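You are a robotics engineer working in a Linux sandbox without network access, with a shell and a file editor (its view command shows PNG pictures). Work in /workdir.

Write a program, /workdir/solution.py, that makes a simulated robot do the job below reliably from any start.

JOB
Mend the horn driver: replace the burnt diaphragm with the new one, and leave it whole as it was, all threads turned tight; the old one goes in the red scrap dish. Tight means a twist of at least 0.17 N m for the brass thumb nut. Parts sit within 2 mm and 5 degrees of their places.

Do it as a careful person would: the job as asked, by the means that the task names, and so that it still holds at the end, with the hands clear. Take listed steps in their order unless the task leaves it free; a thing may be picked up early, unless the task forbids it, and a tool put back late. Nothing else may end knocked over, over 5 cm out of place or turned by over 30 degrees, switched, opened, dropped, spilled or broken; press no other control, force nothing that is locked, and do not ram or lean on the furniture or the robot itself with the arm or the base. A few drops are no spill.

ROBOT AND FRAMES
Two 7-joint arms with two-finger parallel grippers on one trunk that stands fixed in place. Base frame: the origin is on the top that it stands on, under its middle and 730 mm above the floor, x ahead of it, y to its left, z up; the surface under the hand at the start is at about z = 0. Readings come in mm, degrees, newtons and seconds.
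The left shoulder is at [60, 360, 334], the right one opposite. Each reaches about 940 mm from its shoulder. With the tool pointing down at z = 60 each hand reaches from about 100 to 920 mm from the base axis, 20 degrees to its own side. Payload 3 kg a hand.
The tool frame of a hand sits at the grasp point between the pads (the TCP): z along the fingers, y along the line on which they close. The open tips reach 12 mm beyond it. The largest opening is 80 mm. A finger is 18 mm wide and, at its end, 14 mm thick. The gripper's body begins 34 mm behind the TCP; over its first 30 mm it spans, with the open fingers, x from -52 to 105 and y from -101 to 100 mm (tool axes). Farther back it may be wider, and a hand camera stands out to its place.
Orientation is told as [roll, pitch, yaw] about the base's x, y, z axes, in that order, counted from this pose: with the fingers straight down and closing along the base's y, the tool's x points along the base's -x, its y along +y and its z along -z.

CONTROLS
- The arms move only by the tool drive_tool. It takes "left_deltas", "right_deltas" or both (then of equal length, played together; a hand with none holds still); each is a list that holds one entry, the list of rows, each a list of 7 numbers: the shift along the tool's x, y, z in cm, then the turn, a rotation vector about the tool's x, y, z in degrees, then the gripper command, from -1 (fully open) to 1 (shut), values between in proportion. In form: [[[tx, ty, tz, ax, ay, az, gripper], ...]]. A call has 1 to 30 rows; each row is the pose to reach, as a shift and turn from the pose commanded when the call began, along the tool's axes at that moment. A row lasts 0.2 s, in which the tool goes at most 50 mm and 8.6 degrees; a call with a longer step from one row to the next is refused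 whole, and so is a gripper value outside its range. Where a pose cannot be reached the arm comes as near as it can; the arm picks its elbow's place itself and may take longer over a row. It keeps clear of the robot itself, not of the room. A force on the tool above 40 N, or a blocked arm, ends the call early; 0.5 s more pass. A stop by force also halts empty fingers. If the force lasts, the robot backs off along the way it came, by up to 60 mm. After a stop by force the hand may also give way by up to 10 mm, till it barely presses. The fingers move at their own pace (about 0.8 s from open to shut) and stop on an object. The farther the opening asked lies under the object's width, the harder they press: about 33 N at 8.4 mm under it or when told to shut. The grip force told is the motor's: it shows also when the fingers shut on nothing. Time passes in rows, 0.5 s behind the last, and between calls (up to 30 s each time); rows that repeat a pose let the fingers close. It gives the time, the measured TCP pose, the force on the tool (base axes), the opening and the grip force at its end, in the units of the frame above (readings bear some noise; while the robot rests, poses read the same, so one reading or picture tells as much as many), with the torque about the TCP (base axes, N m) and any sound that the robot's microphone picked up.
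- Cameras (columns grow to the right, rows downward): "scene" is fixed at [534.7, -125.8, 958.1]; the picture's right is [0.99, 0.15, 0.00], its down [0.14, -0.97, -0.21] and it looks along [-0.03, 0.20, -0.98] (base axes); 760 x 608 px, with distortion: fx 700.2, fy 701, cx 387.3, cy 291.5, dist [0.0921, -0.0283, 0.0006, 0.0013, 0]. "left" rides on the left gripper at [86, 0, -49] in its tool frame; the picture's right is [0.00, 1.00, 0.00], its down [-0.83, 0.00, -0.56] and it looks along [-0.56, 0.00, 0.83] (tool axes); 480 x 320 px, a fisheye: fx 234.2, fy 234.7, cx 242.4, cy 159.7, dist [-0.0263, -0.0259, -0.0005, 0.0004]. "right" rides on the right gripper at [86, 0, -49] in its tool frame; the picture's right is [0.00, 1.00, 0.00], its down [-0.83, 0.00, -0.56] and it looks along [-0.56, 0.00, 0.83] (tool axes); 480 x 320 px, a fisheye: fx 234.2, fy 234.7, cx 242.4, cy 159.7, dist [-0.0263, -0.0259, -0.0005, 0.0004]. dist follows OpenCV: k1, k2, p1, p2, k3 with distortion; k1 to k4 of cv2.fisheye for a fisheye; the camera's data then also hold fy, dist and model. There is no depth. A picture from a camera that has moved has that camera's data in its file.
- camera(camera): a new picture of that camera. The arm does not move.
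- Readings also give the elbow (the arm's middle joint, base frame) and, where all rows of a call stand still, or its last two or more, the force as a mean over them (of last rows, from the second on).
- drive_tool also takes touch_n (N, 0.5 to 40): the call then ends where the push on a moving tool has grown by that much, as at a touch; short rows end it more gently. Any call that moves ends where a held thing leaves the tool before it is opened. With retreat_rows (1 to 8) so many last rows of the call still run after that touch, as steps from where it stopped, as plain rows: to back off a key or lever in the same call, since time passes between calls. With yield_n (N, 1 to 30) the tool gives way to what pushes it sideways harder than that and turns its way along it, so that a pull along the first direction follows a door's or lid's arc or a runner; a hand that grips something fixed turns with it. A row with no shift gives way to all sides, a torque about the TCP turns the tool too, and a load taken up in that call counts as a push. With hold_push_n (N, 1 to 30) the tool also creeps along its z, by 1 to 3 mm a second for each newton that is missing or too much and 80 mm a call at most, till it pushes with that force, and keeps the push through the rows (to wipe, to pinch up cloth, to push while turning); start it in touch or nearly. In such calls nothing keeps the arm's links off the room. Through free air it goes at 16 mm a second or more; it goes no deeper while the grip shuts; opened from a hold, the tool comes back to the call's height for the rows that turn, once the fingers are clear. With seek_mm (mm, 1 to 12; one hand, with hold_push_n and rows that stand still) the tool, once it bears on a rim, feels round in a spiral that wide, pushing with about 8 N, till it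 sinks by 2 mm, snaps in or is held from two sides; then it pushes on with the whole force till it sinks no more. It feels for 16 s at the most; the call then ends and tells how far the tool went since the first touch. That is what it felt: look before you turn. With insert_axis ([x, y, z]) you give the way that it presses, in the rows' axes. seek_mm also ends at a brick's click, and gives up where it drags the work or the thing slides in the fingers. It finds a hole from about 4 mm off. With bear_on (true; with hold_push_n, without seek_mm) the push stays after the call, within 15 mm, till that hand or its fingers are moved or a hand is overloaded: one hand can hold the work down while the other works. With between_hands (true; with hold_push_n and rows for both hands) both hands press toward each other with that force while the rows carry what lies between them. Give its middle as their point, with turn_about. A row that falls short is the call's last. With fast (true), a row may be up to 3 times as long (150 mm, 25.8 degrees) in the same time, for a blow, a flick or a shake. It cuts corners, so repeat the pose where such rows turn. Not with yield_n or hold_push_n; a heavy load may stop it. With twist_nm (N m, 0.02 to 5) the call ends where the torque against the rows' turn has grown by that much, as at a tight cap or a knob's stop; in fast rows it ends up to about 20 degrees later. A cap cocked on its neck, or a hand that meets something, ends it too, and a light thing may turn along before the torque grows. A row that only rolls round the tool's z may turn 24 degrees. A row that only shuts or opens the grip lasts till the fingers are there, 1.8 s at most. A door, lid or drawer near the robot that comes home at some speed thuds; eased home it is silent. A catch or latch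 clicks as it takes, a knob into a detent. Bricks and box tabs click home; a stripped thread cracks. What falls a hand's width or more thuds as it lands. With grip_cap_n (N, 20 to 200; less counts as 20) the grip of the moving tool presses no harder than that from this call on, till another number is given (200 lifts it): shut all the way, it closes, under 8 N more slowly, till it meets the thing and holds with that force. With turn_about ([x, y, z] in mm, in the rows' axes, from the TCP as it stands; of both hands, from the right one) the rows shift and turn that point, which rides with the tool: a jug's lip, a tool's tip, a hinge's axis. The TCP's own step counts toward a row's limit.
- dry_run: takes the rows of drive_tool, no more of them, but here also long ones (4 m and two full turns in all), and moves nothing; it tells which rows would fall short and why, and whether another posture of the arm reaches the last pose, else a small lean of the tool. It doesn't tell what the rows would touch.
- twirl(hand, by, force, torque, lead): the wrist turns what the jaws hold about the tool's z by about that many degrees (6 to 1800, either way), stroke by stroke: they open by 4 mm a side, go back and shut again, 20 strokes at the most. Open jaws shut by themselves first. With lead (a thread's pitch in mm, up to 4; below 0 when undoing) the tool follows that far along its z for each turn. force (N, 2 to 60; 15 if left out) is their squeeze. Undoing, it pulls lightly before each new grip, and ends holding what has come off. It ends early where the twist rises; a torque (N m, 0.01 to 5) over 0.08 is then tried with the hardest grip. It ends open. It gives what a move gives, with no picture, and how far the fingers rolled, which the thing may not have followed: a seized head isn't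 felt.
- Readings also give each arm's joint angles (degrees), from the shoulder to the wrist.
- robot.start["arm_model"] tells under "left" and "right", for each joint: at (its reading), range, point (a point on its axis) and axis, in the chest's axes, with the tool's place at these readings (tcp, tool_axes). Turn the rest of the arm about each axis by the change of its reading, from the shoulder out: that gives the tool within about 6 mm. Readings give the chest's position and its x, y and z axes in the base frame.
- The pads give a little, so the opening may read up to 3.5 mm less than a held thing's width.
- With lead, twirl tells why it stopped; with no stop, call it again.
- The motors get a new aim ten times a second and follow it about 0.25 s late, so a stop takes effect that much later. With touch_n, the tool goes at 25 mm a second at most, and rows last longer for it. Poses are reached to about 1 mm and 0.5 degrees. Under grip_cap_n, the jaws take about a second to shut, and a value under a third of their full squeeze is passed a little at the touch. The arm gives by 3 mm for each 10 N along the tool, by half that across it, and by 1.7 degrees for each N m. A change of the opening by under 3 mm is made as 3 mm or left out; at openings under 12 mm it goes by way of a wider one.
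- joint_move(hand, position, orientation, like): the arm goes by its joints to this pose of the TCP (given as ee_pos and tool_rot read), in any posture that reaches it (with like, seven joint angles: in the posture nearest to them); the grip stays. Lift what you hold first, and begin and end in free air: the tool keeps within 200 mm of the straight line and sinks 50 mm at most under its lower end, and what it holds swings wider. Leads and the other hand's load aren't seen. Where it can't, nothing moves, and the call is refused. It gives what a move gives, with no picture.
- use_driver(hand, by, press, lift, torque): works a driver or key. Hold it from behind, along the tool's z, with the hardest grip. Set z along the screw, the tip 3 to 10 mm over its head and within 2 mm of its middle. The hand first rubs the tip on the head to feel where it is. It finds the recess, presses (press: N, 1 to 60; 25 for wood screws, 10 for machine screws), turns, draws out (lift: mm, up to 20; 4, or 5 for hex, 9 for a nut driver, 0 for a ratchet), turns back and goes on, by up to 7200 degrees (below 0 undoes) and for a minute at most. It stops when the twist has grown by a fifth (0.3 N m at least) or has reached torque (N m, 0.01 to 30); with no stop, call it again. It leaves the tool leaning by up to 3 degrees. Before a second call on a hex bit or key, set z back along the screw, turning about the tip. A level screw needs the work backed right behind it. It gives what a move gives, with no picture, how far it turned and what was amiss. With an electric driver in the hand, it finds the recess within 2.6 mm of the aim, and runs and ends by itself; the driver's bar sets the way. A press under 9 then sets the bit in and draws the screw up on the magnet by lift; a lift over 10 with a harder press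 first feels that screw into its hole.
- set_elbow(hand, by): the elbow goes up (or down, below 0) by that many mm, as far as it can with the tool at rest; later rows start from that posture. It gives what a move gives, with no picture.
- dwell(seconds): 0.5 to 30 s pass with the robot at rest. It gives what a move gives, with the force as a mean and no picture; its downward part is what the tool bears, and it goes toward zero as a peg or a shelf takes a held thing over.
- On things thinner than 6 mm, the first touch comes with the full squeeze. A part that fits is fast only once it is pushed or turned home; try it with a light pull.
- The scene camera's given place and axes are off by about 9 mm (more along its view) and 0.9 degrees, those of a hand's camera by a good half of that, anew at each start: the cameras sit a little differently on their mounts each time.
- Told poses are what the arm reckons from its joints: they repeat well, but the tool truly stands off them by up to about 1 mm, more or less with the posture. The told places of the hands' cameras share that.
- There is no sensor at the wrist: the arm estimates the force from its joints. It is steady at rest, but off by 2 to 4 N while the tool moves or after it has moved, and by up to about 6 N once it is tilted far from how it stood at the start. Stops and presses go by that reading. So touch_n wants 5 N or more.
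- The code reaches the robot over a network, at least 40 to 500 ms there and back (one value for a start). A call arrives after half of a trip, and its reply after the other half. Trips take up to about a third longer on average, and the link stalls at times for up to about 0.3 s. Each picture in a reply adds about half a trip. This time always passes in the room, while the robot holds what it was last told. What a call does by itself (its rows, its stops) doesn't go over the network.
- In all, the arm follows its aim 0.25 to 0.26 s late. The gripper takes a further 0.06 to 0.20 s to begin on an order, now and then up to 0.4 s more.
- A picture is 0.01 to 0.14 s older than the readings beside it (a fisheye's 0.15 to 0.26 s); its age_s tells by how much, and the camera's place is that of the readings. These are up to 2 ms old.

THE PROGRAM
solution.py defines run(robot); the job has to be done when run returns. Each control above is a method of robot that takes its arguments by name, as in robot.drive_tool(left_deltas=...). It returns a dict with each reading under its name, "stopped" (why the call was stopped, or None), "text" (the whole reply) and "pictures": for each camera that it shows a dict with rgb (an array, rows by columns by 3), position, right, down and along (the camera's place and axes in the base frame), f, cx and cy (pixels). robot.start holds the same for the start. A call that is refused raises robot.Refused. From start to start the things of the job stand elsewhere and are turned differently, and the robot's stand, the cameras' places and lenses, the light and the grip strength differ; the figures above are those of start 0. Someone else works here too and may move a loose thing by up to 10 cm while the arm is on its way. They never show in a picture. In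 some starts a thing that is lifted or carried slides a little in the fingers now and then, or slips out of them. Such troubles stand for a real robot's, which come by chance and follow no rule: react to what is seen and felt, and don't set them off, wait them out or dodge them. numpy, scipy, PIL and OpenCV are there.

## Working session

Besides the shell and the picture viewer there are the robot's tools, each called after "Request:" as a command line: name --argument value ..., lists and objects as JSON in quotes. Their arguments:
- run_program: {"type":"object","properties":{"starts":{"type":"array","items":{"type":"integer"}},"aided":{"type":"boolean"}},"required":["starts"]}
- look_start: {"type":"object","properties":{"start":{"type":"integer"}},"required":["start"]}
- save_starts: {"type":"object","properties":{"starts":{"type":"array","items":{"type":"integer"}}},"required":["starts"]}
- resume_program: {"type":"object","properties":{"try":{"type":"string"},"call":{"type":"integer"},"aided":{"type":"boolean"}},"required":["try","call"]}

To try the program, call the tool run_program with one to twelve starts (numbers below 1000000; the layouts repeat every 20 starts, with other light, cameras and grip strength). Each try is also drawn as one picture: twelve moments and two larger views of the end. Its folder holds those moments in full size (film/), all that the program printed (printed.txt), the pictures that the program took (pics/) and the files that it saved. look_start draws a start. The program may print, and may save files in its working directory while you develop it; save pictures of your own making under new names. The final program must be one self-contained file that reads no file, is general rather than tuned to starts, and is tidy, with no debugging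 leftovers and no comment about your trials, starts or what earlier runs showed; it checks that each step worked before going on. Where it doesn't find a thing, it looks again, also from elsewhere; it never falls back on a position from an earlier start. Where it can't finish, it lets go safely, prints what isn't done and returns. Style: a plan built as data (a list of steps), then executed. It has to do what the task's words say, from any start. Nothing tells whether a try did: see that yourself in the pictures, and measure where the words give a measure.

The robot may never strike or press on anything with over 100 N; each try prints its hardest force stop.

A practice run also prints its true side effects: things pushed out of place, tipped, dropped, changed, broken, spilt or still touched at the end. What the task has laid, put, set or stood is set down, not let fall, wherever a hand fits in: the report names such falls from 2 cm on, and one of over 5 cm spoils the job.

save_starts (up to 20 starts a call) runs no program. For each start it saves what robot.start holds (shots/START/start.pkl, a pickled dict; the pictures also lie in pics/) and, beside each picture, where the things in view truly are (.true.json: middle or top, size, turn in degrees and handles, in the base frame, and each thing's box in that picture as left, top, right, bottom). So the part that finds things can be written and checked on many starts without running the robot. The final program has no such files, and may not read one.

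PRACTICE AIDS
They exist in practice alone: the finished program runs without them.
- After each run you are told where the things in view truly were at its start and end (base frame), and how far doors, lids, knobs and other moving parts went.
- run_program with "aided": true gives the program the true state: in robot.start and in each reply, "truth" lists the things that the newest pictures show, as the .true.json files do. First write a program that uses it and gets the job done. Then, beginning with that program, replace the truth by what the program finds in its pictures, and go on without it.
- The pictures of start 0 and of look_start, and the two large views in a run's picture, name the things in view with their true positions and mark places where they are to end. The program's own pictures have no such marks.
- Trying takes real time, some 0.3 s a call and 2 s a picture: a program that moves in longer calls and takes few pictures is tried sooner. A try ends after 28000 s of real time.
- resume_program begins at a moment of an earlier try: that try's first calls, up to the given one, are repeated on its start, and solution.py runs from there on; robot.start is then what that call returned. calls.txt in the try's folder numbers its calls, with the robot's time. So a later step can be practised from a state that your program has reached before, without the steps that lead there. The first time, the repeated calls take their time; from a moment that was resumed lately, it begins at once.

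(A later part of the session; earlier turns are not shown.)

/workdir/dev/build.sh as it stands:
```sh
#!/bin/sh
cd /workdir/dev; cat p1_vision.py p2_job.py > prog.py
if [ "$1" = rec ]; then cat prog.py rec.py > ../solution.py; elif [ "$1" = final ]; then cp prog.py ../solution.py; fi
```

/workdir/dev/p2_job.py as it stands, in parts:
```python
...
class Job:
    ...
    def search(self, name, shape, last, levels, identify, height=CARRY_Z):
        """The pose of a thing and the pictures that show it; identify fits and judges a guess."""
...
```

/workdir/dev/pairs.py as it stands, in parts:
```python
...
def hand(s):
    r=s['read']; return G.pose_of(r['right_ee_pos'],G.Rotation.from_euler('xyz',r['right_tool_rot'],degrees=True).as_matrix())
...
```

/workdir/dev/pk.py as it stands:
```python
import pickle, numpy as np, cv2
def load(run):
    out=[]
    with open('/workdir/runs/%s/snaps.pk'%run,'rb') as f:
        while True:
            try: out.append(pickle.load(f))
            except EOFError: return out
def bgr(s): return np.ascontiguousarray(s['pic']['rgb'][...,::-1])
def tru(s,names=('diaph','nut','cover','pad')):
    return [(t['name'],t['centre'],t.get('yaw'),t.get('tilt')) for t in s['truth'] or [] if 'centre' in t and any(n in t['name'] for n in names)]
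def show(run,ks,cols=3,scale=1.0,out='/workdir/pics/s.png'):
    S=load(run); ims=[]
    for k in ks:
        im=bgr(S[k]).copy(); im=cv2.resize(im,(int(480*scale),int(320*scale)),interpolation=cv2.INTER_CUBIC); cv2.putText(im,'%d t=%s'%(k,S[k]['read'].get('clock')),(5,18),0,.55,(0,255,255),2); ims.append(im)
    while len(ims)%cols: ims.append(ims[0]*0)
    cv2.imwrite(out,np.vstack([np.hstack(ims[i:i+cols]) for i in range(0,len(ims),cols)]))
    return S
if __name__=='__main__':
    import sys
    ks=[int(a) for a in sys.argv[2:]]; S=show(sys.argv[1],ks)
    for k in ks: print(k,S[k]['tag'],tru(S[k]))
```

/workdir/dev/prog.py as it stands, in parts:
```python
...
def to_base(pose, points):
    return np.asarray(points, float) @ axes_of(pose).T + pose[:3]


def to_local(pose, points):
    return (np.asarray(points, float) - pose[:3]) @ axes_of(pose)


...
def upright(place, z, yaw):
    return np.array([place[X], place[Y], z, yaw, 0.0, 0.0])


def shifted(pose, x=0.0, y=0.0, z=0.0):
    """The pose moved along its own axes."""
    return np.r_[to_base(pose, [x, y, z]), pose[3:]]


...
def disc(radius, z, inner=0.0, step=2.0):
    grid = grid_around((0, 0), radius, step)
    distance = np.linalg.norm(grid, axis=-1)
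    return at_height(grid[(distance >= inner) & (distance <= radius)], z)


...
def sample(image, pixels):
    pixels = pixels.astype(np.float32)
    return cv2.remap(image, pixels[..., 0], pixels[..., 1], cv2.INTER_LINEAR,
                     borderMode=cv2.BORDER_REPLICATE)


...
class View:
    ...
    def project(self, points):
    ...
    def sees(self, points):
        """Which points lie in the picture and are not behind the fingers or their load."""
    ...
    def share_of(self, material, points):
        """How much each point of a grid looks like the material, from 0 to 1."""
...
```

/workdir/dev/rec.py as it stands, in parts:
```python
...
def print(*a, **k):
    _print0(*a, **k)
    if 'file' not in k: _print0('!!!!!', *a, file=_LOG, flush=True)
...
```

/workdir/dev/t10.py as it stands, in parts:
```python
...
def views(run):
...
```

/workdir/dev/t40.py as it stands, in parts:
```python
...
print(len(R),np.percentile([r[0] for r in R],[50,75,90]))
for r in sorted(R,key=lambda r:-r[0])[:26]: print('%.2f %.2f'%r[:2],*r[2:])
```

```bash
cd /workdir/dev; cat mock.py; cat moved.py; cat pairs.py
```

```text
"""Crude stand-in for the robot: checks program logic only."""
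import numpy as np, cv2, sys, time, pickle
from scipy.spatial.transform import Rotation as Rot
DOWN=np.diag([-1.,1.,-1.])
def Rz(a): return Rot.from_euler('z',a,degrees=True).as_matrix()
WOOD=np.array([.3,.52,4.9])
def col(r,y,l):
    t=WOOD+[r,y,l]; c=np.exp([t[0],0,-t[1]]); return np.clip(c/c.mean()*np.exp(t[2])-5,0,255)
C=dict(wood=col(0,0,0),mat=col(-.35,-.2,-.37),brass=col(.14,.57,-.7),black=col(-.15,-.35,-1.15),base=col(-.15,-.35,-1.4),plate=col(-.14,-.26,-.25),felt=col(-.13,-.24,0),ring=col(.6,.14,-.45),
       burnt=col(.13,-.14,-1.8),dome=col(-.09,-.25,-.2),dish=col(.74,-.23,-.45),rim=col(.7,-.23,-.7),hole=col(0,0,-2.3),steel=col(-.14,-.26,0.1),paper=col(-.13,-.25,-.1),finger=col(-.15,-.35,-1.8),stand=col(.14,-.05,-.5))
def cyl(x,y,r,z0,z1,c): return ('c',x,y,r,z0,z1,C[c])
def box(x0,x1,y0,y1,z0,z1,c): return ('b',np.array([x0,y0,z0]),np.array([x1,y1,z1]),C[c])
class Body:
    def __init__(s,name,prims,p,R,r=0,h=0): s.name,s.prims,s.p,s.R,s.r,s.h=name,prims,np.array(p,float),R,r,h; s.turns=None
def hit(prim,o,d):
    with np.errstate(all='ignore'):
        if prim[0]=='b':
            t0=(prim[1]-o)/d; t1=(prim[2]-o)/d; lo=np.minimum(t0,t1); a=lo.max(1); b=np.maximum(t0,t1).min(1); top=lo.argmax(1)==2
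        else:
            _,x,y,r,z0,z1,_=prim; q=o[:2]-[x,y]; A=(d[:,:2]**2).sum(1); B=d[:,:2]@q; D=np.sqrt(B*B-A*(q@q-r*r))
            za,zb=(z0-o[2])/d[:,2],(z1-o[2])/d[:,2]; zl=np.minimum(za,zb); s0=(-B-D)/A
            a=np.maximum(s0,zl); b=np.minimum((-B+D)/A,np.maximum(za,zb)); top=zl>s0
        return np.where((a<b)&(a>0),a,np.inf),top
class Mock:
    class Refused(Exception): pass
    def __init__(s,seed=0,new=(563,27,9,0),dish=(575,158,45),events=()):
        s.rng=np.random.default_rng(seed); s.events=list(events); s.clock=0; s.calls=0; s.pics=0
        D=np.array([417,7,0.]); R=Rz(45); s.D,s.DR=D,R
        s.fixed=[Body('table',[box(-900,900,-230,900,-30,0,'mat')],D,R),
          Body('board',[box(-275,275,-115,105,0,9,'wood'),cyl(125,-50,19,9,16,'stand')],D,R),
          Body('driver',[box(-52,52,-52,52,9,17,'base'),cyl(0,0,48.1,17,50,'base'),cyl(0,0,48.1,50,54.8,'plate'),cyl(0,0,13.6,50,54.9,'hole')]+[cyl(x,y,2.75,17,17.5,'steel') for x in(-44,44) for y in(-44,44)]+[cyl(x,0,2.3,55,92,'steel') for x in(-39,39)],D,R),
          Body('leaflet',[box(-200,200,0,3,0,300,'paper')],D+R@[60,180,0],R@Rot.from_euler('x',-28,degrees=True).as_matrix())]
        s.dish=Body('dish',[box(-47,47,-65,65,9,13,'dish'),box(-47.5,-42,-65,65,9,31,'rim'),box(42,47.5,-65,65,9,31,'rim'),box(-47,47,-65,-60,9,31,'rim'),box(-47,47,60,65,9,31,'rim')],[dish[0],dish[1],0],Rz(dish[2]))
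        nut=[cyl(0,0,12.15,3,14,'brass'),cyl(0,0,7,0,3,'brass'),cyl(0,0,3.15,-.05,14.05,'hole')]
        dia=lambda c:[cyl(0,0,21.8,6,17,'ring'),cyl(0,0,13,0,6,'stand'),cyl(0,0,15.4,7,17.05,c)]
        s.parts={b.name:b for b in [Body('n0',nut,D+R@[-39,0,79],R,12.2,14),Body('n1',nut,D+R@[39,0,79],R,12.2,14),
          Body('cover',[cyl(0,0,26.8,0,24,'black'),box(-39,39,-8,8,0,24,'black')]+[cyl(x,0,8.85,0,24,'black') for x in(-39,39)]+[cyl(x,0,3.2,-.05,24.05,'hole') for x in(-39,39)],D+[0,0,55],R,26.8,24),
          Body('pad',[cyl(0,0,20.1,3.5,12,'felt'),cyl(0,0,15,0,4,'felt')],D+[0,0,63],R,20.1,12),Body('burnt',dia('burnt'),D+[0,0,49],R,22,17),
          Body('new',dia('dome'),new[:3],Rot.from_rotvec(R[:,0]*new[3],degrees=True).as_matrix(),22,17)]}
        for n in('n0','n1'): s.parts[n].turns=6.02
        s.p={'right':np.array([520,-200,310.]),'left':np.array([540,240,320.])}; s.R={k:DOWN.copy() for k in s.p}; s.open={k:80. for k in s.p}
        s.held=None; s.force=0; s.tz=0; s.carry=0
        s.mount=s.rng.normal(0,1,6)*[2,1.5,7,.4,.4,.3]
        u,v=np.meshgrid(np.arange(480),np.arange(320)); x,y=(u-242.4)/234.2,(v-159.7)/234.7; r=np.hypot(x,y)+1e-9; s.k=[-0.0263,-0.0259,-0.0005,0.0004]
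        th=np.linspace(0,1.45,500); a=np.interp(r,th*np.polyval(s.k[::-1]+[1],th**2),th); s.rays=np.stack([np.sin(a)*x/r,np.sin(a)*y/r,np.cos(a)],-1)
        s.start=s.reply(None)
    def reply(s,stopped):
        o=dict(stopped=stopped,clock=round(s.clock,1),text='',pictures={})
        for k in s.p:
            o.update({k+'_ee_pos':(s.p[k]+s.rng.normal(0,.1,3)).round(1).tolist(),k+'_tool_rot':Rot.from_matrix(s.R[k]@DOWN).as_euler('xyz',degrees=True).round(1).tolist(),k+'_opening':round(s.open[k],1),
                      k+'_finger_force':s.force,k+'_torque':[0,0,s.tz],k+'_wrist_force':[0,0,0],k+'_joint angles':[0]*7})
        return o
    def camera(s,camera):
        s.pics+=1
        if camera=='scene':
            A=Rot.from_matrix(np.array([[0.99,0.15,0],[0.14,-0.97,-0.21],[-0.03,0.2,-0.98]]).T).as_matrix(); e=np.array([534.7,-125.8,958.1]); u,v=np.meshgrid(np.arange(760),np.arange(608))
            rays=np.stack([(u-380)/700,(v-300)/700,1+0*u],-1); pic=dict(f=700,fy=700,cx=380,cy=300,dist=[0]*5,model='radial'); te,tA=e+5,A; fingers=[]
        else:
            R=s.R['right']; A=R@Rot.from_matrix(np.array([[0,1,0],[-.83,0,-.56],[-.56,0,.83]]).T).as_matrix(); e=s.p['right']+R@[86,0,-49]; rays=s.rays
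            pic=dict(f=234.2,fy=234.7,cx=242.4,cy=159.7,dist=s.k,model='fisheye'); te,tA=e+A@s.mount[:3],A@Rot.from_rotvec(s.mount[3:],degrees=True).as_matrix()
            w=s.open['right']/2; fingers=[Body('f',[box(-9,9,w,w+14,-40,8.9,'finger'),box(-9,9,-w-14,-w,-40,8.9,'finger')],s.p['right'],R)]
        d=rays.reshape(-1,3)@tA.T; d/=np.linalg.norm(d,axis=1)[:,None]; best=np.full(len(d),np.inf); im=np.tile(col(.35,.1,-.3),(len(d),1))
        for b in s.fixed+[s.dish]+list(s.parts.values())+fingers:
            rad=110 if b.name in('driver','dish','f') else 60 if b.r else 1e5; c=b.p-te; n=np.linalg.norm(c)
            idx=np.flatnonzero(d@c/n>np.sqrt(1-rad**2/n**2)) if n>rad else np.arange(len(d))
            o=(te-b.p)@b.R; dl=d[idx]@b.R
            for prim in b.prims:
                t,top=hit(prim,o,dl); m=t<best[idx]; best[idx[m]]=t[m]; im[idx[m]]=prim[-1]*np.where(top[m],1,.8)[:,None]
        im=cv2.GaussianBlur(im.reshape(rays.shape).astype(np.float32),(0,0),.8)+s.rng.normal(0,1.5,rays.shape)
        pic.update(rgb=np.clip(im,0,255).astype(np.uint8),position=e,right=A[:,0],down=A[:,1],along=A[:,2])
        return dict(stopped=None,pictures={camera:pic},text='')
    def floor(s,b,seek=False):
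        q=(b.p-s.D)@s.DR; tol=4 if seek else 1.2
        if b.name[0]=='n' and b.name!='new':
            for x in(-39,39):
                e=np.hypot(q[0]-x,q[1])
                if e<tol: return 85,s.D+s.DR@[x,0,0]
                if e<12: return 92,None
        elif np.hypot(*q[:2])<30:
            z,entry=dict(cover=(55,92),pad=(63,66),new=(49,55),burnt=(49,55))[b.name]
            return (z,s.D) if np.hypot(*q[:2])<tol else (entry,None)
        if (np.abs(((b.p-s.dish.p)@s.dish.R)[:2])<[40,58]).all(): return 13,None
        return (9 if abs(q[0])<275 and abs(q[1]+5)<110 else 0),None
    def drive_tool(s,left_deltas=None,right_deltas=None,**kw):
        k='left' if left_deltas else 'right'; rows=np.array((left_deltas or right_deltas)[0],float); s.calls+=1
        assert 1<=len(rows)<=30 and np.abs(rows[:,6]).max()<=1
        p0,R0=s.p[k].copy(),s.R[k].copy(); prev=np.zeros(7); stopped=None
        for row in rows:
            st=np.abs(row-prev); roll=st[3:5].max()<1e-3 and st[:2].max()<1e-3
            if np.linalg.norm(st[:3])>5 or np.linalg.norm(st[3:6])>(24 if roll else 8.6): raise s.Refused('step %s'%st)
            prev=row
        s.clock+=.7
        for row in rows:
            s.clock+=.2; p=p0+R0@row[:3]*10; R=R0@Rot.from_rotvec(row[3:6],degrees=True).as_matrix(); want=40*(1-row[6]); b=s.held
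            dy=Rot.from_matrix(R@s.R[k].T).as_rotvec(degrees=True)[2]; moved=np.linalg.norm(p-s.p[k])
            if k=='left': s.p[k],s.R[k],s.open[k]=p,R,want; continue
            if b is not None and b.turns is not None:
                if p[2]>s.p[k][2]+.5 and 'touch_n' in kw: stopped='touch'; break
                b.turns=min(6.06,b.turns-dy/360); b.p[2]=85-min(6,b.turns); s.tz=.35 if b.turns>6.05 and dy<0 else s.tz
                if b.turns<0: b.turns=None; s.rel=(R.T@(b.p-p),R.T@b.R)
            elif b is not None:
                old=b.p.copy(); b.p=p+R@s.rel[0]; b.R=R@s.rel[1]; z,c=s.floor(b,'seek_mm' in kw)
                if 'seek_mm' in kw and c is not None: p=p+np.r_[c[:2],z]-b.p; b.p=np.r_[c[:2],z]; s.p[k]=p; stopped='sank'; break
                if b.p[2]<z-.3 and b.p[2]<old[2]-1e-3:
                    if 'touch_n' not in kw: print('   !! crash',b.name)
                    p=p+[0,0,z-b.p[2]]; b.p[2]=z; s.p[k],s.R[k]=p,R; stopped='touch'; break
                if c is not None and abs(b.p[2]-z)<1 and z==85 and dy<-1: b.turns=0.
                s.carry+=moved
            s.p[k],s.R[k]=p,R
            for e in s.events[:]:
                if e(s): s.events.remove(e)
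            if b is not None and s.held is None: s.open[k]=want; stopped='left the tool'; break
            if b is not None and want>2*b.r:
                s.held=None; s.tz=0; s.force=0
                if b.turns is None:
                    z,c=s.floor(b)
                    if b.p[2]-z>3: print('   !! fell',b.name,b.p[2]-z)
                    b.p[2]=z
                    if c is not None: b.p[:2]=c[:2]; b.turns=0. if z==85 else None
            if s.held is None:
                s.open[k]=want; s.force=20 if want<1 else 0
                for c in sorted(s.parts.values(),key=lambda c:-c.p[2]-c.h):
                    q=R.T@(c.p+c.R@[0,0,c.h]-p)
                    if np.hypot(*q[:2])<6 and -11<q[2]<12 and want<2*c.r:
                        s.held=c; s.open[k]=2*c.r-.3 if c.name!='pad' else max(want,27); s.force=20; s.carry=0
                        if c.turns is None: c.p=c.p-R[:,1]*q[1]
                        s.rel=(R.T@(c.p-p),R.T@c.R); break
        return s.reply(stopped)
    def report(s):
        print('clock %.0f calls %d pics %d'%(s.clock,s.calls,s.pics),{n:(((b.p-s.D)@s.DR).round(1).tolist(),b.turns) for n,b in s.parts.items()})
def drop(name,after,to,skip=0):
    st=dict(n=skip,last=None)
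    def e(s):
        b=s.held
        if b is not None and b.name==name and b.turns is None and s.carry>after:
            if st['n']: st['n']-=1; s.carry=-1e9; return False
            s.held=None; s.force=0; b.p=b.p+[*to,0]; b.R=Rz(s.rng.uniform(0,360)); b.p[2]=s.floor(b)[0]; print('   EVENT drop',name,((b.p-s.D)@s.DR).round()); return True
    return e
def slide(name,mm,skip=0):
    st=dict(n=skip)
    def e(s):
        if s.held is not None and s.held.name==name and s.held.turns is None and s.carry>60:
            if st['n']: st['n']-=1; s.carry=-1e9; return False
            s.rel=(s.rel[0]+[0,0,mm],s.rel[1]); print('   EVENT slide',name); return True
    return e
def shove(name,by,within,t0=0):
    def e(s):
        b=s.dish if name=='dish' else s.parts[name]
        if s.clock>t0 and s.held is not b and np.linalg.norm(s.p['right']-b.p)<within:
            b.p=b.p+[*by,0]
            if name!='dish': b.R=np.eye(3); b.p[2]=s.floor(b)[0]
            print('   EVENT shove',name,((b.p-s.D)@s.DR).round()); return True
    return e
if __name__=='__main__':
    import prog
    case=sys.argv[1]
    m={'a':lambda:Mock(0),'b':lambda:Mock(1,new=(633-3,47+3,5.7,31),dish=(492,151,77),events=[slide('new',5),slide('n0',5,1)]),
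       'c':lambda:Mock(2,new=(541,60,10,0),events=[drop('n0',200,(10,-30)),drop('cover',200,(0,-20),1),drop('new',120,(20,-70)),shove('pad',(30,-80),70,300),shove('dish',(-60,30),170)]),
 'd':lambda:Mock(3,new=(600,-10,0,0),events=[shove('n0',(-60,-65),90,400),shove('pad',(40,-60),70,300),shove('new',(-70,-50),80,250),shove('cover',(-70,-60),90,350)])}[case]()
    t=time.time(); prog.run(m); m.report(); print('real',time.time()-t)
import pk,numpy as np,sys
for run in sys.argv[1:]:
    S=pk.load(run); last={}; ev=[]
    for s in S:
        held=s['held'][0] if s['held'] else ''
        for t in s['truth'] or []:
            n=t['name']
            if 'centre' not in t or 'nut' in n: continue
            c=np.array(t['centre'])
            if n in last and np.linalg.norm(c-last[n][0])>6 and c[2]<100 and last[n][0][2]<100 and abs(c[2]-last[n][0][2])<25:
                ev.append((s['k'],n,last[n][0].tolist(),c.tolist()))
            last[n]=(c,s['k'])
    nd=[(t['centre'],t.get('tilt')) for s in S for t in s['truth'] or [] if t['name']=='new diaphragm'][:1]
    print(run,nd,ev)
"""all recorded view pairs aimed at a part -> pairs_<kind>.pkl"""
import pk,numpy as np,sys,pickle,glob,os
import prog as G
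KIND={'new diaphragm':'DIAPHRAGM','burnt diaphragm':'DIAPHRAGM','felt pad':'PAD','driver cover':'COVER','brass thumb nut':'NUT'}
def hand(s):
    r=s['read']; return G.pose_of(r['right_ee_pos'],G.Rotation.from_euler('xyz',r['right_tool_rot'],degrees=True).as_matrix())
def pairs(run):
    S=pk.load(run); out=[]; k=0; cam=G.Camera()
    for s in S[1:7]: G.View(s['pic'],cam)
    while k<len(S)-1:
        a,b=S[k],S[k+1]
        if 'views_of' in a['tag'] and a['tag']==b['tag'] and 'find>' in a['tag'] and a['truth']:
            h=hand(b); aim=G.shifted(G.upright(h,0,h[3]),x=-30)
            ts=[t for t in b['truth'] if t['name'] in KIND and G.apart(t['centre'],aim)<20]
            if ts:
                t=max(ts,key=lambda t:t['centre'][2])
                third=[S[k+2]] if k+2<len(S) and 'reach_for' in S[k+2]['tag'] else []
                out.append(dict(run=run,k=k,name=t['name'],kind=KIND[t['name']],true=t,raw=[(s['pic'],hand(s),s['read']['right_opening']) for s in [a,b]+third],mat=cam.mat,driver=b['driver'],mount=b['mount'],tdriver=[u for u in b['truth'] if 'magnet' in u['name']]))
            k+=2
        else: k+=1
    return out
def get(kind):
    for p in pickle.load(open('/workdir/dev/pairs_%s.pkl'%kind,'rb')):
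        cam=G.Camera(); cam.mat=p['mat']; cam.mount=p['mount']
        V=[G.View(pic,cam,h,o) for pic,h,o in p['raw']]
        yield dict(p,views=V[:2],third=V[2:])
if __name__=='__main__':
    P=[p for pat in sys.argv[1:] for r in sorted(glob.glob('/workdir/runs/'+pat)) for p in pairs(os.path.basename(r))]
    for k in set(KIND.values()):
        Q=[p for p in P if p['kind']==k]; print(k,len(Q)); pickle.dump(Q,open('pairs_%s.pkl'%k,'wb'))
```

```bash
cd /workdir/dev; ./build.sh; sed -i 's/^for r in sorted(R,key=lambda r:-r\[0\])\[:26\]: print/for r in [r for r in sorted(R,key=lambda r:-r[0]) if r[0]>0.12 and (r[0]<0.99 or "013" in r[2])]: print/' t40.py; time python t40.py
```

```text
367 [0.   0.01 1.  ]
1.00 0.12 013_start57 22 felt pad [-121.  -30.]
0.97 0.19 008_start24 47 cover [-166.  -63.]
0.96 0.20 008_start24 26 cover [-165.   18.]
0.96 0.19 008_start24 31 cover [-166.   19.]
0.96 0.20 008_start24 46 cover [-166.   19.]
0.95 0.17 008_start24 41 cover [-165.   19.]
0.94 0.19 008_start24 32 cover [-166.  -63.]
0.93 0.18 008_start24 21 cover [-165.   21.]
0.86 0.17 008_start24 37 cover [-165.  -63.]
0.85 0.14 008_start24 36 cover [-165.   19.]
0.85 0.21 011_start38 24 cover [120.  35.]
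0.85 0.22 011_start33 50 cover [122.  35.]
0.82 0.14 008_start20 18 cover [-165.   20.]
0.81 0.16 008_start24 42 cover [-165.  -63.]
0.80 0.15 011_start33 20 cover [120.  35.]
0.80 0.16 011_start33 26 cover [121.  34.]
0.80 0.17 011_start33 32 cover [121.  35.]
0.80 0.17 011_start33 38 cover [121.  35.]
0.80 0.18 011_start33 44 cover [119.  34.]
0.80 0.14 011_start39 20 cover [120.  36.]
0.80 0.17 011_start42 20 cover [120.  34.]
0.80 0.18 011_start42 26 cover [120.  34.]
0.80 0.17 013_start60 20 cover [120.  36.]
0.76 0.37 013_start60 19 cover [-170.  -25.]
0.63 0.32 013_start60 18 cover [-135.   50.]
0.47 0.04 008_start22 10 near nut [-255.  -62.]
real	1m18.615s
user	1m12.712s
sys	0m3.683s
```

```bash
cd /workdir/dev; python pk.py 013_start60 18 19 20 21 10 14 >/dev/null; python - <<'E'
import t10,numpy as np,prog as G
np.set_printoptions(precision=2,suppress=True,linewidth=170)
S,V=t10.views('013_start60')
for k in (10,14,18,19,20,21,22,23,24,25,26):
    s=S[k]; v=V[k]
    if 'lay_aside' not in s['tag']: continue
    h=G.shifted(G.upright(v.hand,0,v.hand[3]),x=-30); spot=G.upright(h,9,45)
    pts=G.to_base(spot,G.disc(34,0))[None]; t=G.sample(v.tones,v.project(pts))[v.sees(pts)]
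    print(k,s['held'][0],G.to_local(s['driver'],spot[:3]).round(),np.percentile(t,[5,50,95],axis=0).T.round(2).tolist(),v.sees(pts).mean())
E
```

```text
10 near nut [-155.  -88.    9.] [[-0.3, -0.01, 0.03], [-0.15, -0.05, 0.03], [-0.47, 0.13, 0.22]] 1.0
14 far nut [-113.  -91.    9.] [[-0.34, 0.02, 0.05], [-0.18, 0.01, 0.06], [-0.54, 0.03, 0.11]] 1.0
18 cover [-135.   50.    9.] [[-0.07, -0.03, 0.02], [-0.1, -0.06, 0.02], [-0.09, 0.06, 0.16]] 0.9567147613762487
19 cover [-170.  -25.    9.] [[-0.07, -0.04, -0.01], [-0.11, -0.07, -0.04], [0.03, 0.11, 0.19]] 0.9556048834628191
20 cover [120.  36.   9.] [[-0.02, 0.0, 0.03], [-0.01, 0.02, 0.06], [0.13, 0.21, 0.28]] 0.9611542730299667
24 felt pad [-123.  -31.    9.] [[-0.03, 0.0, 0.03], [-0.07, -0.01, 0.03], [-0.03, 0.05, 0.13]] 1.0
```

View /workdir/pics/s.png

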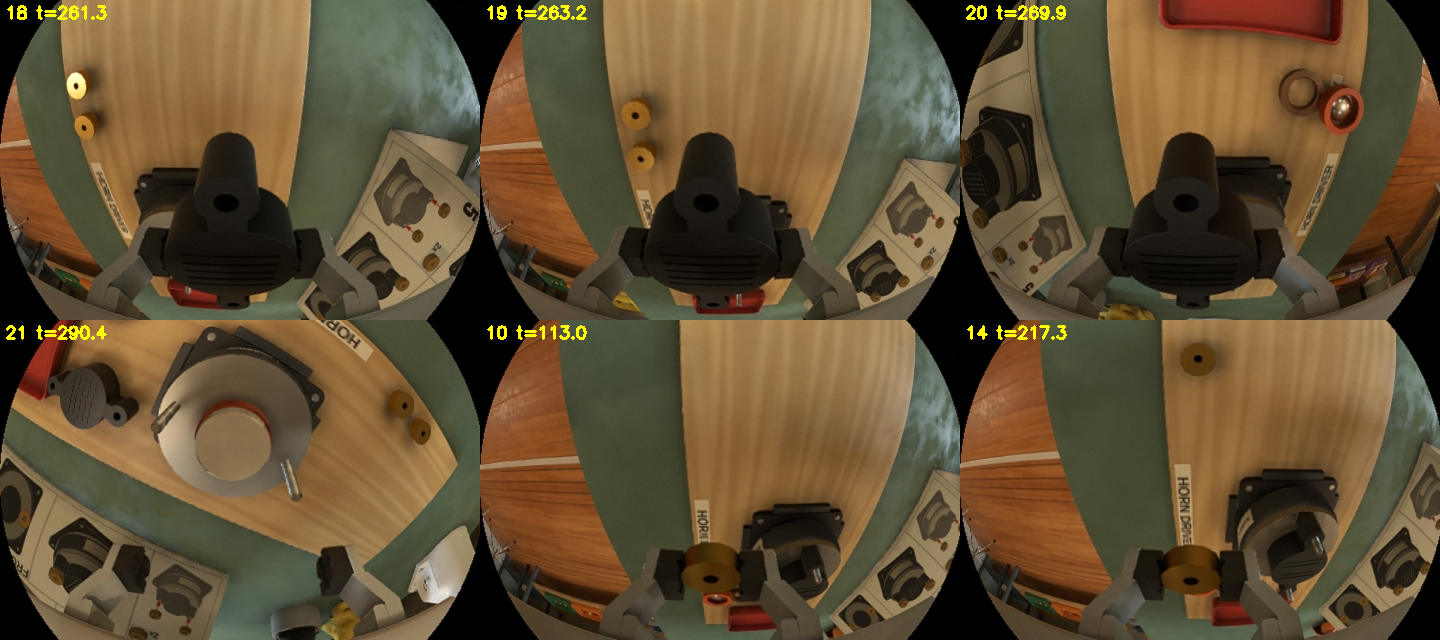

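```bash
cd /workdir/dev; cat > t41.py <<'E'
import t10,numpy as np,prog as G,cv2
np.set_printoptions(precision=2,suppress=True,linewidth=170)
K={'near nut':G.NUT,'far nut':G.NUT,'cover':G.COVER,'felt pad':G.PAD,'burnt diaphragm':G.DIAPHRAGM,'new diaphragm':G.DIAPHRAGM}
ims=[]
for run,ks in (('013_start60',(18,19,20)),('013_start57',(22,)),('011_start33',(20,)),('008_start22',(10,))):
  S,V=t10.views(run)
  for k in ks:
    s=S[k]; v=V[k]; kind=K[s['held'][0]]
    h=G.shifted(G.upright(v.hand,0,v.hand[3]),x=-30); spot=G.upright(h,9,s['driver'][3])
    im=cv2.resize(s['pic']['rgb'][...,::-1].copy(),None,fx=2,fy=2)
    for x,y,rad,_,_ in kind.solids:
        pts=G.to_base(G.shifted(spot,x,y),G.disc(rad+8,0))[None]; o=(v.sees(pts)-v.share_of('wood',pts))[0]
        t=G.sample(v.tones,v.project(pts))[v.sees(pts)]
        print(run,k,x,o.mean().round(2),np.median(t,0))
        for p,w in zip(v.project(pts)[0],o):
            if w>0.3: cv2.circle(im,tuple(int(2*c) for c in p),1,(255,0,0) if w>0.8 else (0,255,0),-1)
    ims.append(im[100:640,240:720])
cv2.imwrite('../pics/s.png',np.vstack([np.hstack(ims[:3]),np.hstack(ims[3:])]))
E
python t41.py
```

```text
013_start60 18 0 0.07 [-0.03 -0.06  0.06]
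013_start60 18 -39.0 0.32 [-0.06 -0.09  0.13]
013_start60 18 -29.25 0.18 [-0.05 -0.08  0.11]
013_start60 18 39.0 0.0 [ 0.01  0.   -0.04]
013_start60 18 29.25 0.0 [ 0.01  0.   -0.05]
013_start60 19 0 0.1 [-0.04 -0.07  0.11]
013_start60 19 -39.0 0.37 [-0.06 -0.09  0.18]
013_start60 19 -29.25 0.34 [-0.06 -0.09  0.17]
013_start60 19 39.0 0.0 [-0.01 -0.04  0.04]
013_start60 19 29.25 0.0 [-0.02 -0.04  0.04]
013_start60 20 0 0.0 [0.   0.02 0.21]
013_start60 20 -39.0 0.0 [0.   0.03 0.2 ]
013_start60 20 -29.25 0.0 [0.   0.03 0.19]
013_start60 20 39.0 0.17 [0.04 0.01 0.09]
013_start60 20 29.25 0.01 [0.03 0.02 0.14]
013_start57 22 0 0.12 [ 0.01  0.02 -0.04]
011_start33 20 0 0.0 [0.   0.03 0.23]
011_start33 20 -39.0 0.0 [0.   0.03 0.23]
011_start33 20 -29.25 0.0 [-0.    0.03  0.24]
011_start33 20 39.0 0.15 [0.04 0.04 0.07]
011_start33 20 29.25 0.01 [0.03 0.05 0.13]
008_start22 10 0 0.04 [0.   0.02 0.04]
```

View /workdir/pics/s.png

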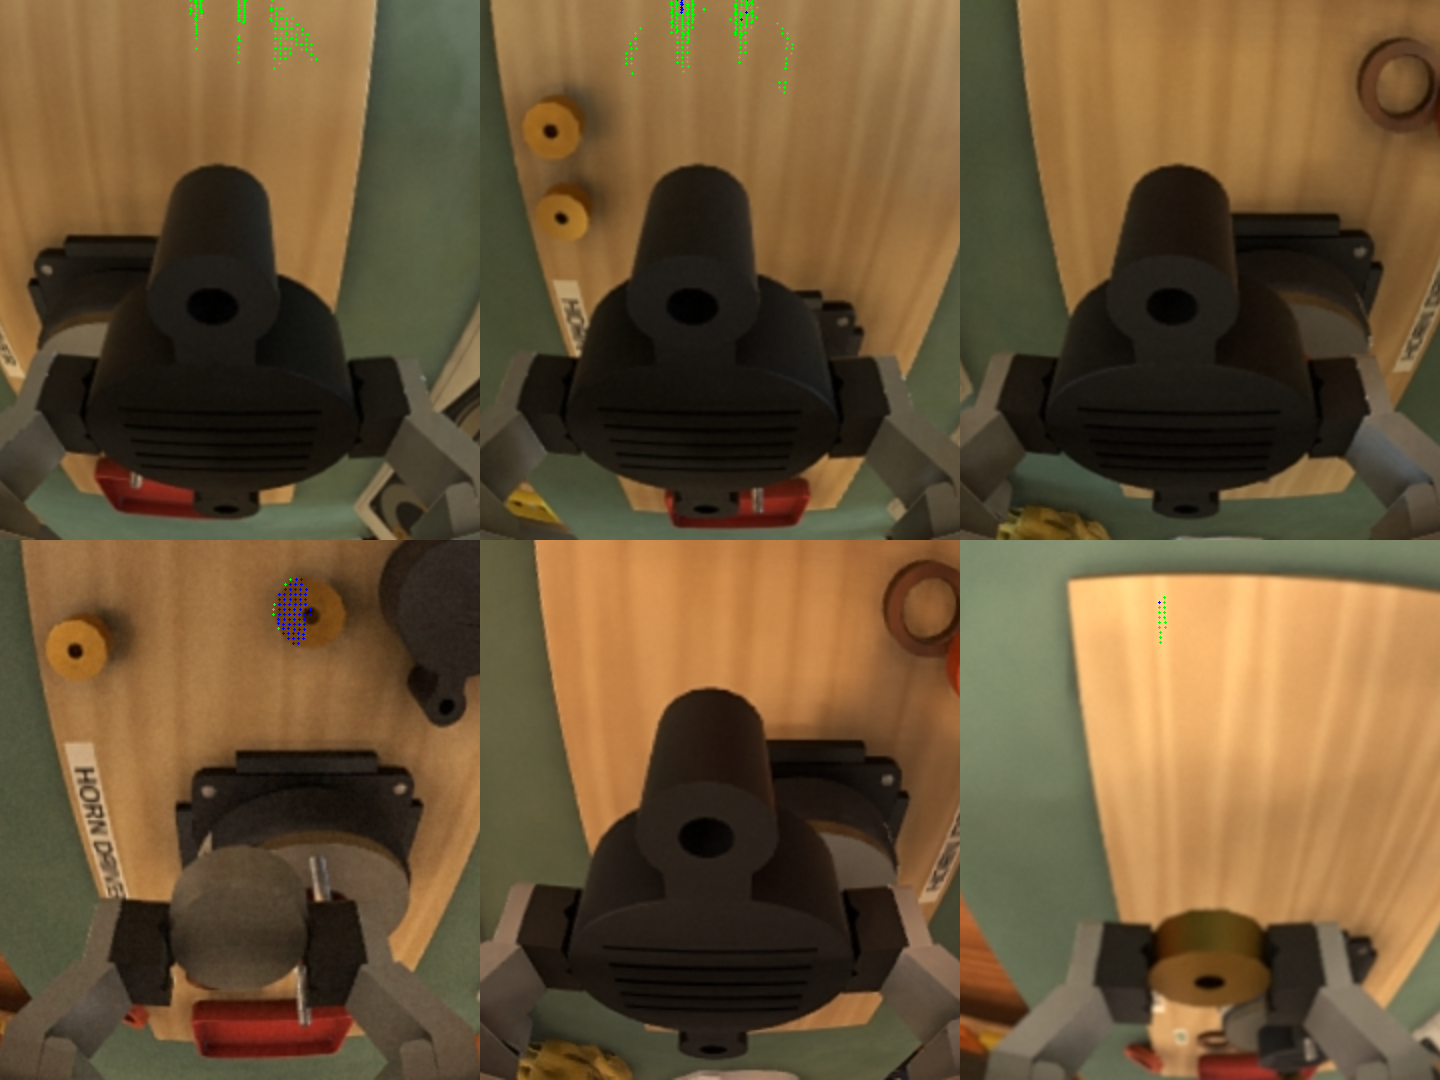

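```bash
cd /workdir/dev; grep -n '=====\|!!!!!\|FOUND\|REACHED\|HOLD\|HELD\|SOUND' ../runs/013_start66/log.txt | sed -n '28,90p' | cut -c1-210
```

```text
242:    FOUND s=0.82 c=0.96 new diaphragm [416.7, 8.5, 49.4, 45.1, 0.0, 0.0]
243:===== seat felt pad real 1539
248:    FOUND s=0.98 c=1.00 felt pad [351.8, -98.6, 9.4, 45.1, 0.0, 0.0]
256:    REACHED felt pad [351.7, -98.6, 9.4, 45.1, 0.0, 0.0]
266:    HOLD [-0.0, 0.0, -15.9, 0.0, 0.1, 0.2]
267:    HELD felt pad [437.2, 30.5, 119.6, 45.4, -0.4, -0.1]
284:    FOUND s=0.98 c=1.00 felt pad [416.8, 8.2, 63.4, 45.2, 0.0, 0.0]
285:===== centre felt pad real 1708
292:    FOUND s=0.84 c=1.00 felt pad [417.2, 8.3, 63.4, 45.2, 0.0, 0.0]
293:===== seat cover real 1729
298:    FOUND s=0.91 c=1.00 cover [285.7, -51.7, 9.4, 45.1, 0.0, 0.0]
302:!!!!! seat cover: the cover is no longer where it was
315:    FOUND s=0.88 c=1.00 cover [270.5, -145.8, 9.4, 43.3, 0.0, 0.0]
321:    REACHED cover [270.6, -145.8, 9.4, 43.3, 0.0, 0.0]
338:    FOUND s=0.92 c=1.00 cover [285.7, -51.4, 9.4, 45.0, 0.0, 0.0]
346:    REACHED cover [285.9, -51.4, 9.4, 45.1, 0.0, 0.0]
356:    HOLD [0.6, 0.0, -17.9, -0.2, -0.0, -0.1]
357:    HELD cover [437.7, 30.5, 117.6, 45.2, -0.1, 0.1]
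371:    FOUND s=0.87 c=1.00 cover [415.8, 8.5, 55.4, 45.1, 0.0, 0.0]
372:===== seat near nut real 2157
377:    FOUND s=0.82 c=1.00 near nut [370.4, -163.1, 9.4, 45.2, 0.0, 0.0]
385:    REACHED near nut [370.6, -163.0, 9.4, 45.2, 0.0, 0.0]
395:    HOLD [-0.3, 0.0, -21.9, 0.0, -0.1, 0.3]
396:    HELD near nut [437.6, 29.7, 112.9, 45.3, -0.3, -0.0]
398:!!!!! seat near nut: the near nut slipped out of the fingers
404:    FOUND s=0.74 c=0.95 near nut [404.9, 6.1, 78.1, 45.2, -10.4, 4.3]
412:    REACHED near nut [404.9, 6.1, 78.1, 45.2, -10.4, 4.3]
422:    HOLD [0.4, 0.0, -15.4, 0.0, -0.1, 0.2]
423:    HELD near nut [438.6, 29.5, 119.3, 45.3, -0.1, 0.2]
439:    FOUND s=0.70 c=0.94 near nut [389.9, -19.6, 75.9, 45.0, 0.0, 0.0]
440:!!!!! seat near nut: the near nut does not sit in its place
446:    FOUND s=0.68 c=0.93 near nut [390.0, -19.8, 76.0, 45.0, 0.0, 0.0]
452:    REACHED near nut [390.0, -19.7, 76.0, 45.0, 0.0, 0.0]
462:    HOLD [0.1, 0.0, -14.1, 0.0, 0.0, 0.2]
463:    HELD near nut [438.0, 28.7, 121.6, 45.2, -0.2, 0.1]
478:    FOUND s=0.68 c=0.95 near nut [390.0, -20.3, 76.1, 45.1, 0.0, 0.0]
479:!!!!! seat near nut: the near nut does not sit in its place
485:    FOUND s=0.70 c=0.93 near nut [390.0, -20.5, 75.7, 45.1, 0.0, 0.0]
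493:    REACHED near nut [390.0, -20.4, 75.7, 45.1, 0.0, 0.0]
503:    HOLD [0.4, 0.0, -15.7, 0.0, -0.1, -0.0]
504:    HELD near nut [437.7, 28.6, 119.2, 45.3, -0.1, -0.5]
519:    FOUND s=0.66 c=0.93 near nut [389.0, -19.5, 76.4, 44.8, 0.0, 0.0]
520:===== tighten near nut real 2876
525:    FOUND s=0.68 c=0.93 near nut [389.2, -19.5, 76.1, 44.8, 0.0, 0.0]
530:    FOUND s=0.64 c=0.93 near nut [389.1, -19.4, 76.0, 44.8, 0.0, 0.0]
538:    REACHED near nut [389.1, -19.4, 76.0, 44.8, 0.0, 0.0]
548:    HOLD [0.2, 0.0, -15.3, 0.0, 0.1, 0.3]
549:    HELD near nut [438.6, 29.1, 120.3, 45.0, 0.2, 0.2]
563:    FOUND s=0.68 c=0.94 near nut [390.1, -20.1, 76.6, 44.9, 0.0, 0.0]
568:    FOUND s=0.64 c=0.93 near nut [389.7, -20.0, 75.8, 44.9, 0.0, 0.0]
576:    REACHED near nut [389.8, -20.0, 75.8, 44.9, 0.0, 0.0]
578:!!!!! tighten near nut: the fingers lost the near nut
586:    FOUND s=0.64 c=0.91 near nut [361.0, 13.8, 75.8, 44.9, 0.0, 0.0]
591:    FOUND s=0.66 c=0.96 near nut [360.8, 14.0, 76.2, 44.9, 0.0, 0.0]
597:    REACHED near nut [360.7, 14.0, 76.2, 44.9, 0.0, 0.0]
608:    HOLD [0.2, 0.0, -15.2, 0.0, -0.1, 0.1]
609:    HELD near nut [439.5, 31.8, 119.8, 49.8, -0.2, -0.1]
624:    FOUND s=0.72 c=0.95 near nut [360.9, 14.1, 75.9, 42.1, 0.0, 0.0]
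625:!!!!! tighten near nut: the near nut does not sit in its place
631:    FOUND s=0.66 c=0.94 near nut [361.0, 13.9, 76.4, 42.1, 0.0, 0.0]
636:    FOUND s=0.64 c=0.95 near nut [360.9, 13.9, 76.2, 42.1, 0.0, 0.0]
643:    REACHED near nut [360.9, 13.9, 76.2, 42.1, 0.0, 0.0]
654:    HOLD [0.2, 0.0, -15.1, 0.0, -0.3, 0.2]
```

```bash
cd /workdir/dev; time python t39.py
```

```text
NUT 103 upright
 [[-0.02 -0.04 -0.92  0.12]
 [ 0.   -0.01 -0.36  0.46]
 [ 0.03  0.02  0.04  1.09]
 [ 0.07  0.07  0.34  1.86]
 [ 0.12  0.24  0.66  3.72]]
  inv 015_start61 4 [ 537.33 -115.77   -2.98   45.     -1.48   -1.02] 0.92 [0.09 0.04] 0.99
  inv 012_start53 10 [ 407.62 -108.12    6.61   45.      2.94    2.95] 0.92 [0.13 0.13] 0.98
  inv 013_start66 78 [405.42   6.08  78.06  45.   -10.41   2.27] 0.7 [-0.14  0.  ] 0.94
  inv 013_start66 84 [389.56 -19.98  75.95  45.    -2.27   2.94] 0.68 [0.03 0.08] 0.93
PAD 30 upright
 [[-0.02 -0.01 -7.97  0.21]
 [-0.01 -0.01 -3.03  1.13]
 [-0.01 -0.   -0.86  4.11]
 [-0.    0.   -0.42 10.22]
 [ 0.    0.01 -0.37 13.45]]
  inv 015_start61 12 [ 467.03 -185.98   -2.26   45.      4.74    2.32] 0.94 [0.1  0.08] 1.0
COVER 28 upright
 [[-0.01 -0.01 -0.66  0.09]
 [ 0.   -0.01 -0.55  0.2 ]
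 [ 0.02  0.01 -0.22  0.52]
 [ 0.04  0.02  0.2   1.04]
 [ 0.04  0.07  0.63 14.77]]
  inv 015_start61 21 [ 312.43 -136.46    8.62   44.57    0.77    0.61] 0.96 [1.02 0.95] 1.0
DIAPHRAGM 49 upright
 [[-1.42 -1.58 -0.08 -0.27 -1.93 -1.9  -3.84]
 [-1.37 -1.48  0.06 -0.21 -1.87 -1.25 -2.53]
 [-1.12 -1.34  0.14 -0.17 -1.69 -0.74  1.64]
 [ 0.28  0.04  0.24 -0.11 -0.34 -0.18  3.72]
 [ 0.34  0.13  0.31 -0.08 -0.01  0.49  5.86]]
  inv 016_start61 5 [ 228.77 -142.74    2.49   45.     -0.07    0.1 ] 0.95 [-0.17 -0.42  0.57  0.94 -0.63] 0.71
  inv 016_start61 16 [ 538.16 -115.33   -5.76   45.     -1.13   -0.72] 0.86 [-1.5  -1.42  0.19 -0.04 -1.77] 0.81
real	3m15.956s
user	3m9.447s
sys	0m3.388s
```

```bash
cd /workdir/dev; python - <<'E'
import re,glob,numpy as np
for f in sorted(glob.glob('../runs/013_*/log.txt')):
    J=[];
    for l in open(f):
        m=re.search(r' j \[([-\d, ]+)\]',l)
        if m and 'rest_left' not in l:
            j=eval('['+m.group(1)+']')
            if len(j)==4: J.append(j)
    J=np.array(J); print(f[8:19],J.min(0),J.max(0),(np.abs(J[:,1])>70).sum())
E
python - <<'E'
import pickle
s=pickle.load(open('/workdir/shots/0/start.pkl','rb')); print([ (j['range']) for j in s['arm_model']['right']['joints']] if 'joints' in s['arm_model']['right'] else s['arm_model']['right'])
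E
```

```text
{'at': [72.28, -18.51, -46.51, 135.34, -15.7, 58.53, 35.63], 'range': [[-164.0, 164.0], [-99.0, 99.0], [-164.0, 164.0], [6.0, 174.0], [-164.0, 164.0], [-33.0, 179.0], [-209.0, 119.0]], 'point': [[60.0, -360.0, 0.0], [60.0, -360.0, 0.0], [29.5, -455.5, 299.7], [102.9, -422.5, 317.7], [416.0, -225.8, 185.5], [416.0, -225.8, 185.5], [487.8, -174.5, 78.6]], 'axis': [[0.0, 0.0, 1.0], [-0.9525, 0.3044, 0.0], [-0.0966, -0.3023, 0.9483], [-0.4461, 0.8649, 0.2303], [0.6942, 0.4967, -0.5209], [-0.5823, 0.813, -0.0007], [0.0016, 0.0002, -1.0]], 'slides': [False, False, False, False, False, False, False], 'tcp': [487.9, -174.5, -21.4], 'tool_axes': [[-1.0, 0.0003, -0.0016], [0.0003, 1.0, 0.0002], [0.0016, 0.0002, -1.0]]}Traceback (most recent call last):
  File "<stdin>", line 9, in <module>
    return umr_minimum(a, axis, None, out, keepdims, initial, where)
ValueError: zero-size array to reduction operation minimum which has no identity
```

```bash
cd /workdir/dev; sed -n 100,102p ../runs/013_start58/log.txt; grep -c . ../runs/013_start58/log.txt; grep -n '!!!!!' ../runs/013_start58/log.txt; grep -n ' j ' ../runs/016_start61/log.txt | sed -e 's/.* op / /' | head -40 | tr '\n' ';'; head -5 ../runs/013_start58/calls.txt
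```

```text
88 t 237.7 park>take>reach_for>move>move 7 {'touch_n': 8} [417.4, 6.8, 79.2] [0.0, -0.1, 45.1] F [-0.2, 0.3, 1.2] T [0.11, 0.01, 0.23] op 69.5 0.0 j [29, 134, 19]  
89 t 239.5 park>take>reach_for>move>move 6 {'touch_n': 6} [417.2, 7.1, 73.2] [0.0, -0.1, 45.1] F [-0.9, 1.2, 1.8] T [-0.14, -0.07, 0.28] op 69.5 0.0 j [29, 133, 20]  
90 t 240.5 park>take>reach_for>settle>move 2  [416.8, 5.9, 73.4] [0.0, -0.1, 45.1] F [-0.8, 1.3, 1.3] T [-0.08, -0.05, 0.21] op 69.5 0.1 j [29, 134, 20]  
276
243:!!!!! seat felt pad: the felt pad slipped out of the fingers
260:!!!!! seat felt pad: the hand did not get where it was sent
262:!!!!! seat felt pad: the hand did not get where it was sent
265:!!!!! seat felt pad: the hand did not get where it was sent
268:!!!!! seat felt pad: the hand did not get where it was sent
276:!!!!! Not done: seat felt pad, centre felt pad, seat cover, seat near nut, tighten near nut, seat far nut, tighten far nut, inspect burnt diaphragm
 79.8 0.1 j [133, -1, 45, 2]  ; 79.8 0.0 j [112, -22, 43, -116]  ; 79.8 0.0 j [100, -6, 46, -8]  ; 60.9 0.1 j [106, 4, 43, 60]  ; 60.9 0.0 j [104, 5, 35, 60]  ; 60.9 0.0 j [103, 5, 33, 59]  ; 60.9 0.1 j [103, 5, 33, 59]  ; 60.9 0.1 j [103, 5, 33, 60]  ; 42.9 18.6 j [103, 5, 33, 60]  ; 42.9 18.6 j [103, 5, 33, 60]  ; 42.9 18.9 j [106, 4, 43, 60]  ; 42.9 18.6 j [143, -7, 45, -66]  ; 42.9 18.9 j [166, 6, 53, -175]  ; 42.9 19.2 j [137, -1, 56, -48]  ; 42.9 19.1 j [115, -3, 58, 32]  ; 42.9 j [-52.0, 32.3, 69.3, 128.8, 82.4, 57.9, -7.9] None; 60.0 0.0 j [106, 0, 74, 27]  ; 60.0 j [-50.9, 24.0, 60.9, 130.1, 83.3, 68.8, -97.4] None; 60.0 0.1 j [124, 91, 56, -100]  ; 60.0 0.1 j [121, 93, 52, -101]  ; 42.3 17.7 j [121, 93, 52, -101]  ; 59.7 0.0 j [129, 82, 58, -8]  ; 59.7 0.0 j [131, 70, 74, -4]  ; 59.7 j [-20.5, -16.9, 4.3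, 141.9, 1.9, 55.1, -17.6] None; 27.9 j [34.4, 5.0, 36.9, 129.8, -4.4, 46.2, 29.1] stopped (left hand): the held thing left the tool; the commanded pose is now the measured one; 0.0 0.0 j [130, -26, 28, 44]  ; 0.0 0.1 j [129, -29, 25, 46]  ; 0.0 0.0 j [129, -29, 25, 46] STOP stopped in row 7 (left hand): the force on the tool changed by as much as was asked; the commanded pose now lies on the row's line, as far along as the tool got ; 60.3 0.1 j [129, -28, 24, 46]  ; 60.3 0.0 j [131, -24, 28, 43]  ; 60.3 0.0 j [113, 5, 74, 22]  ; 60.3 0.1 j [131, -4, 74, -8]  ; 60.3 0.0 j [122, -4, 72, -12]  ; 79.8 0.1 j [170, 2, 51, -95]  ; 79.8 0.0 j [165, 5, 48, -110]  ; 79.8 0.0 j [166, 13, 37, -2]  ; 79.8 0.1 j [161, 13, 67, -4]  ; 79.8 0.0 j [174, 56, 38, -29]  ; 79.8 0.1 j [171, 56, 6, -32]  ; 79.8 0.1 j [174, 55, 38, -28]  ;1 1.8 s drive_tool
2 4.0 s drive_tool
3 4.8 s drive_tool
4 5.8 s drive_tool
5 5.9 s camera
```

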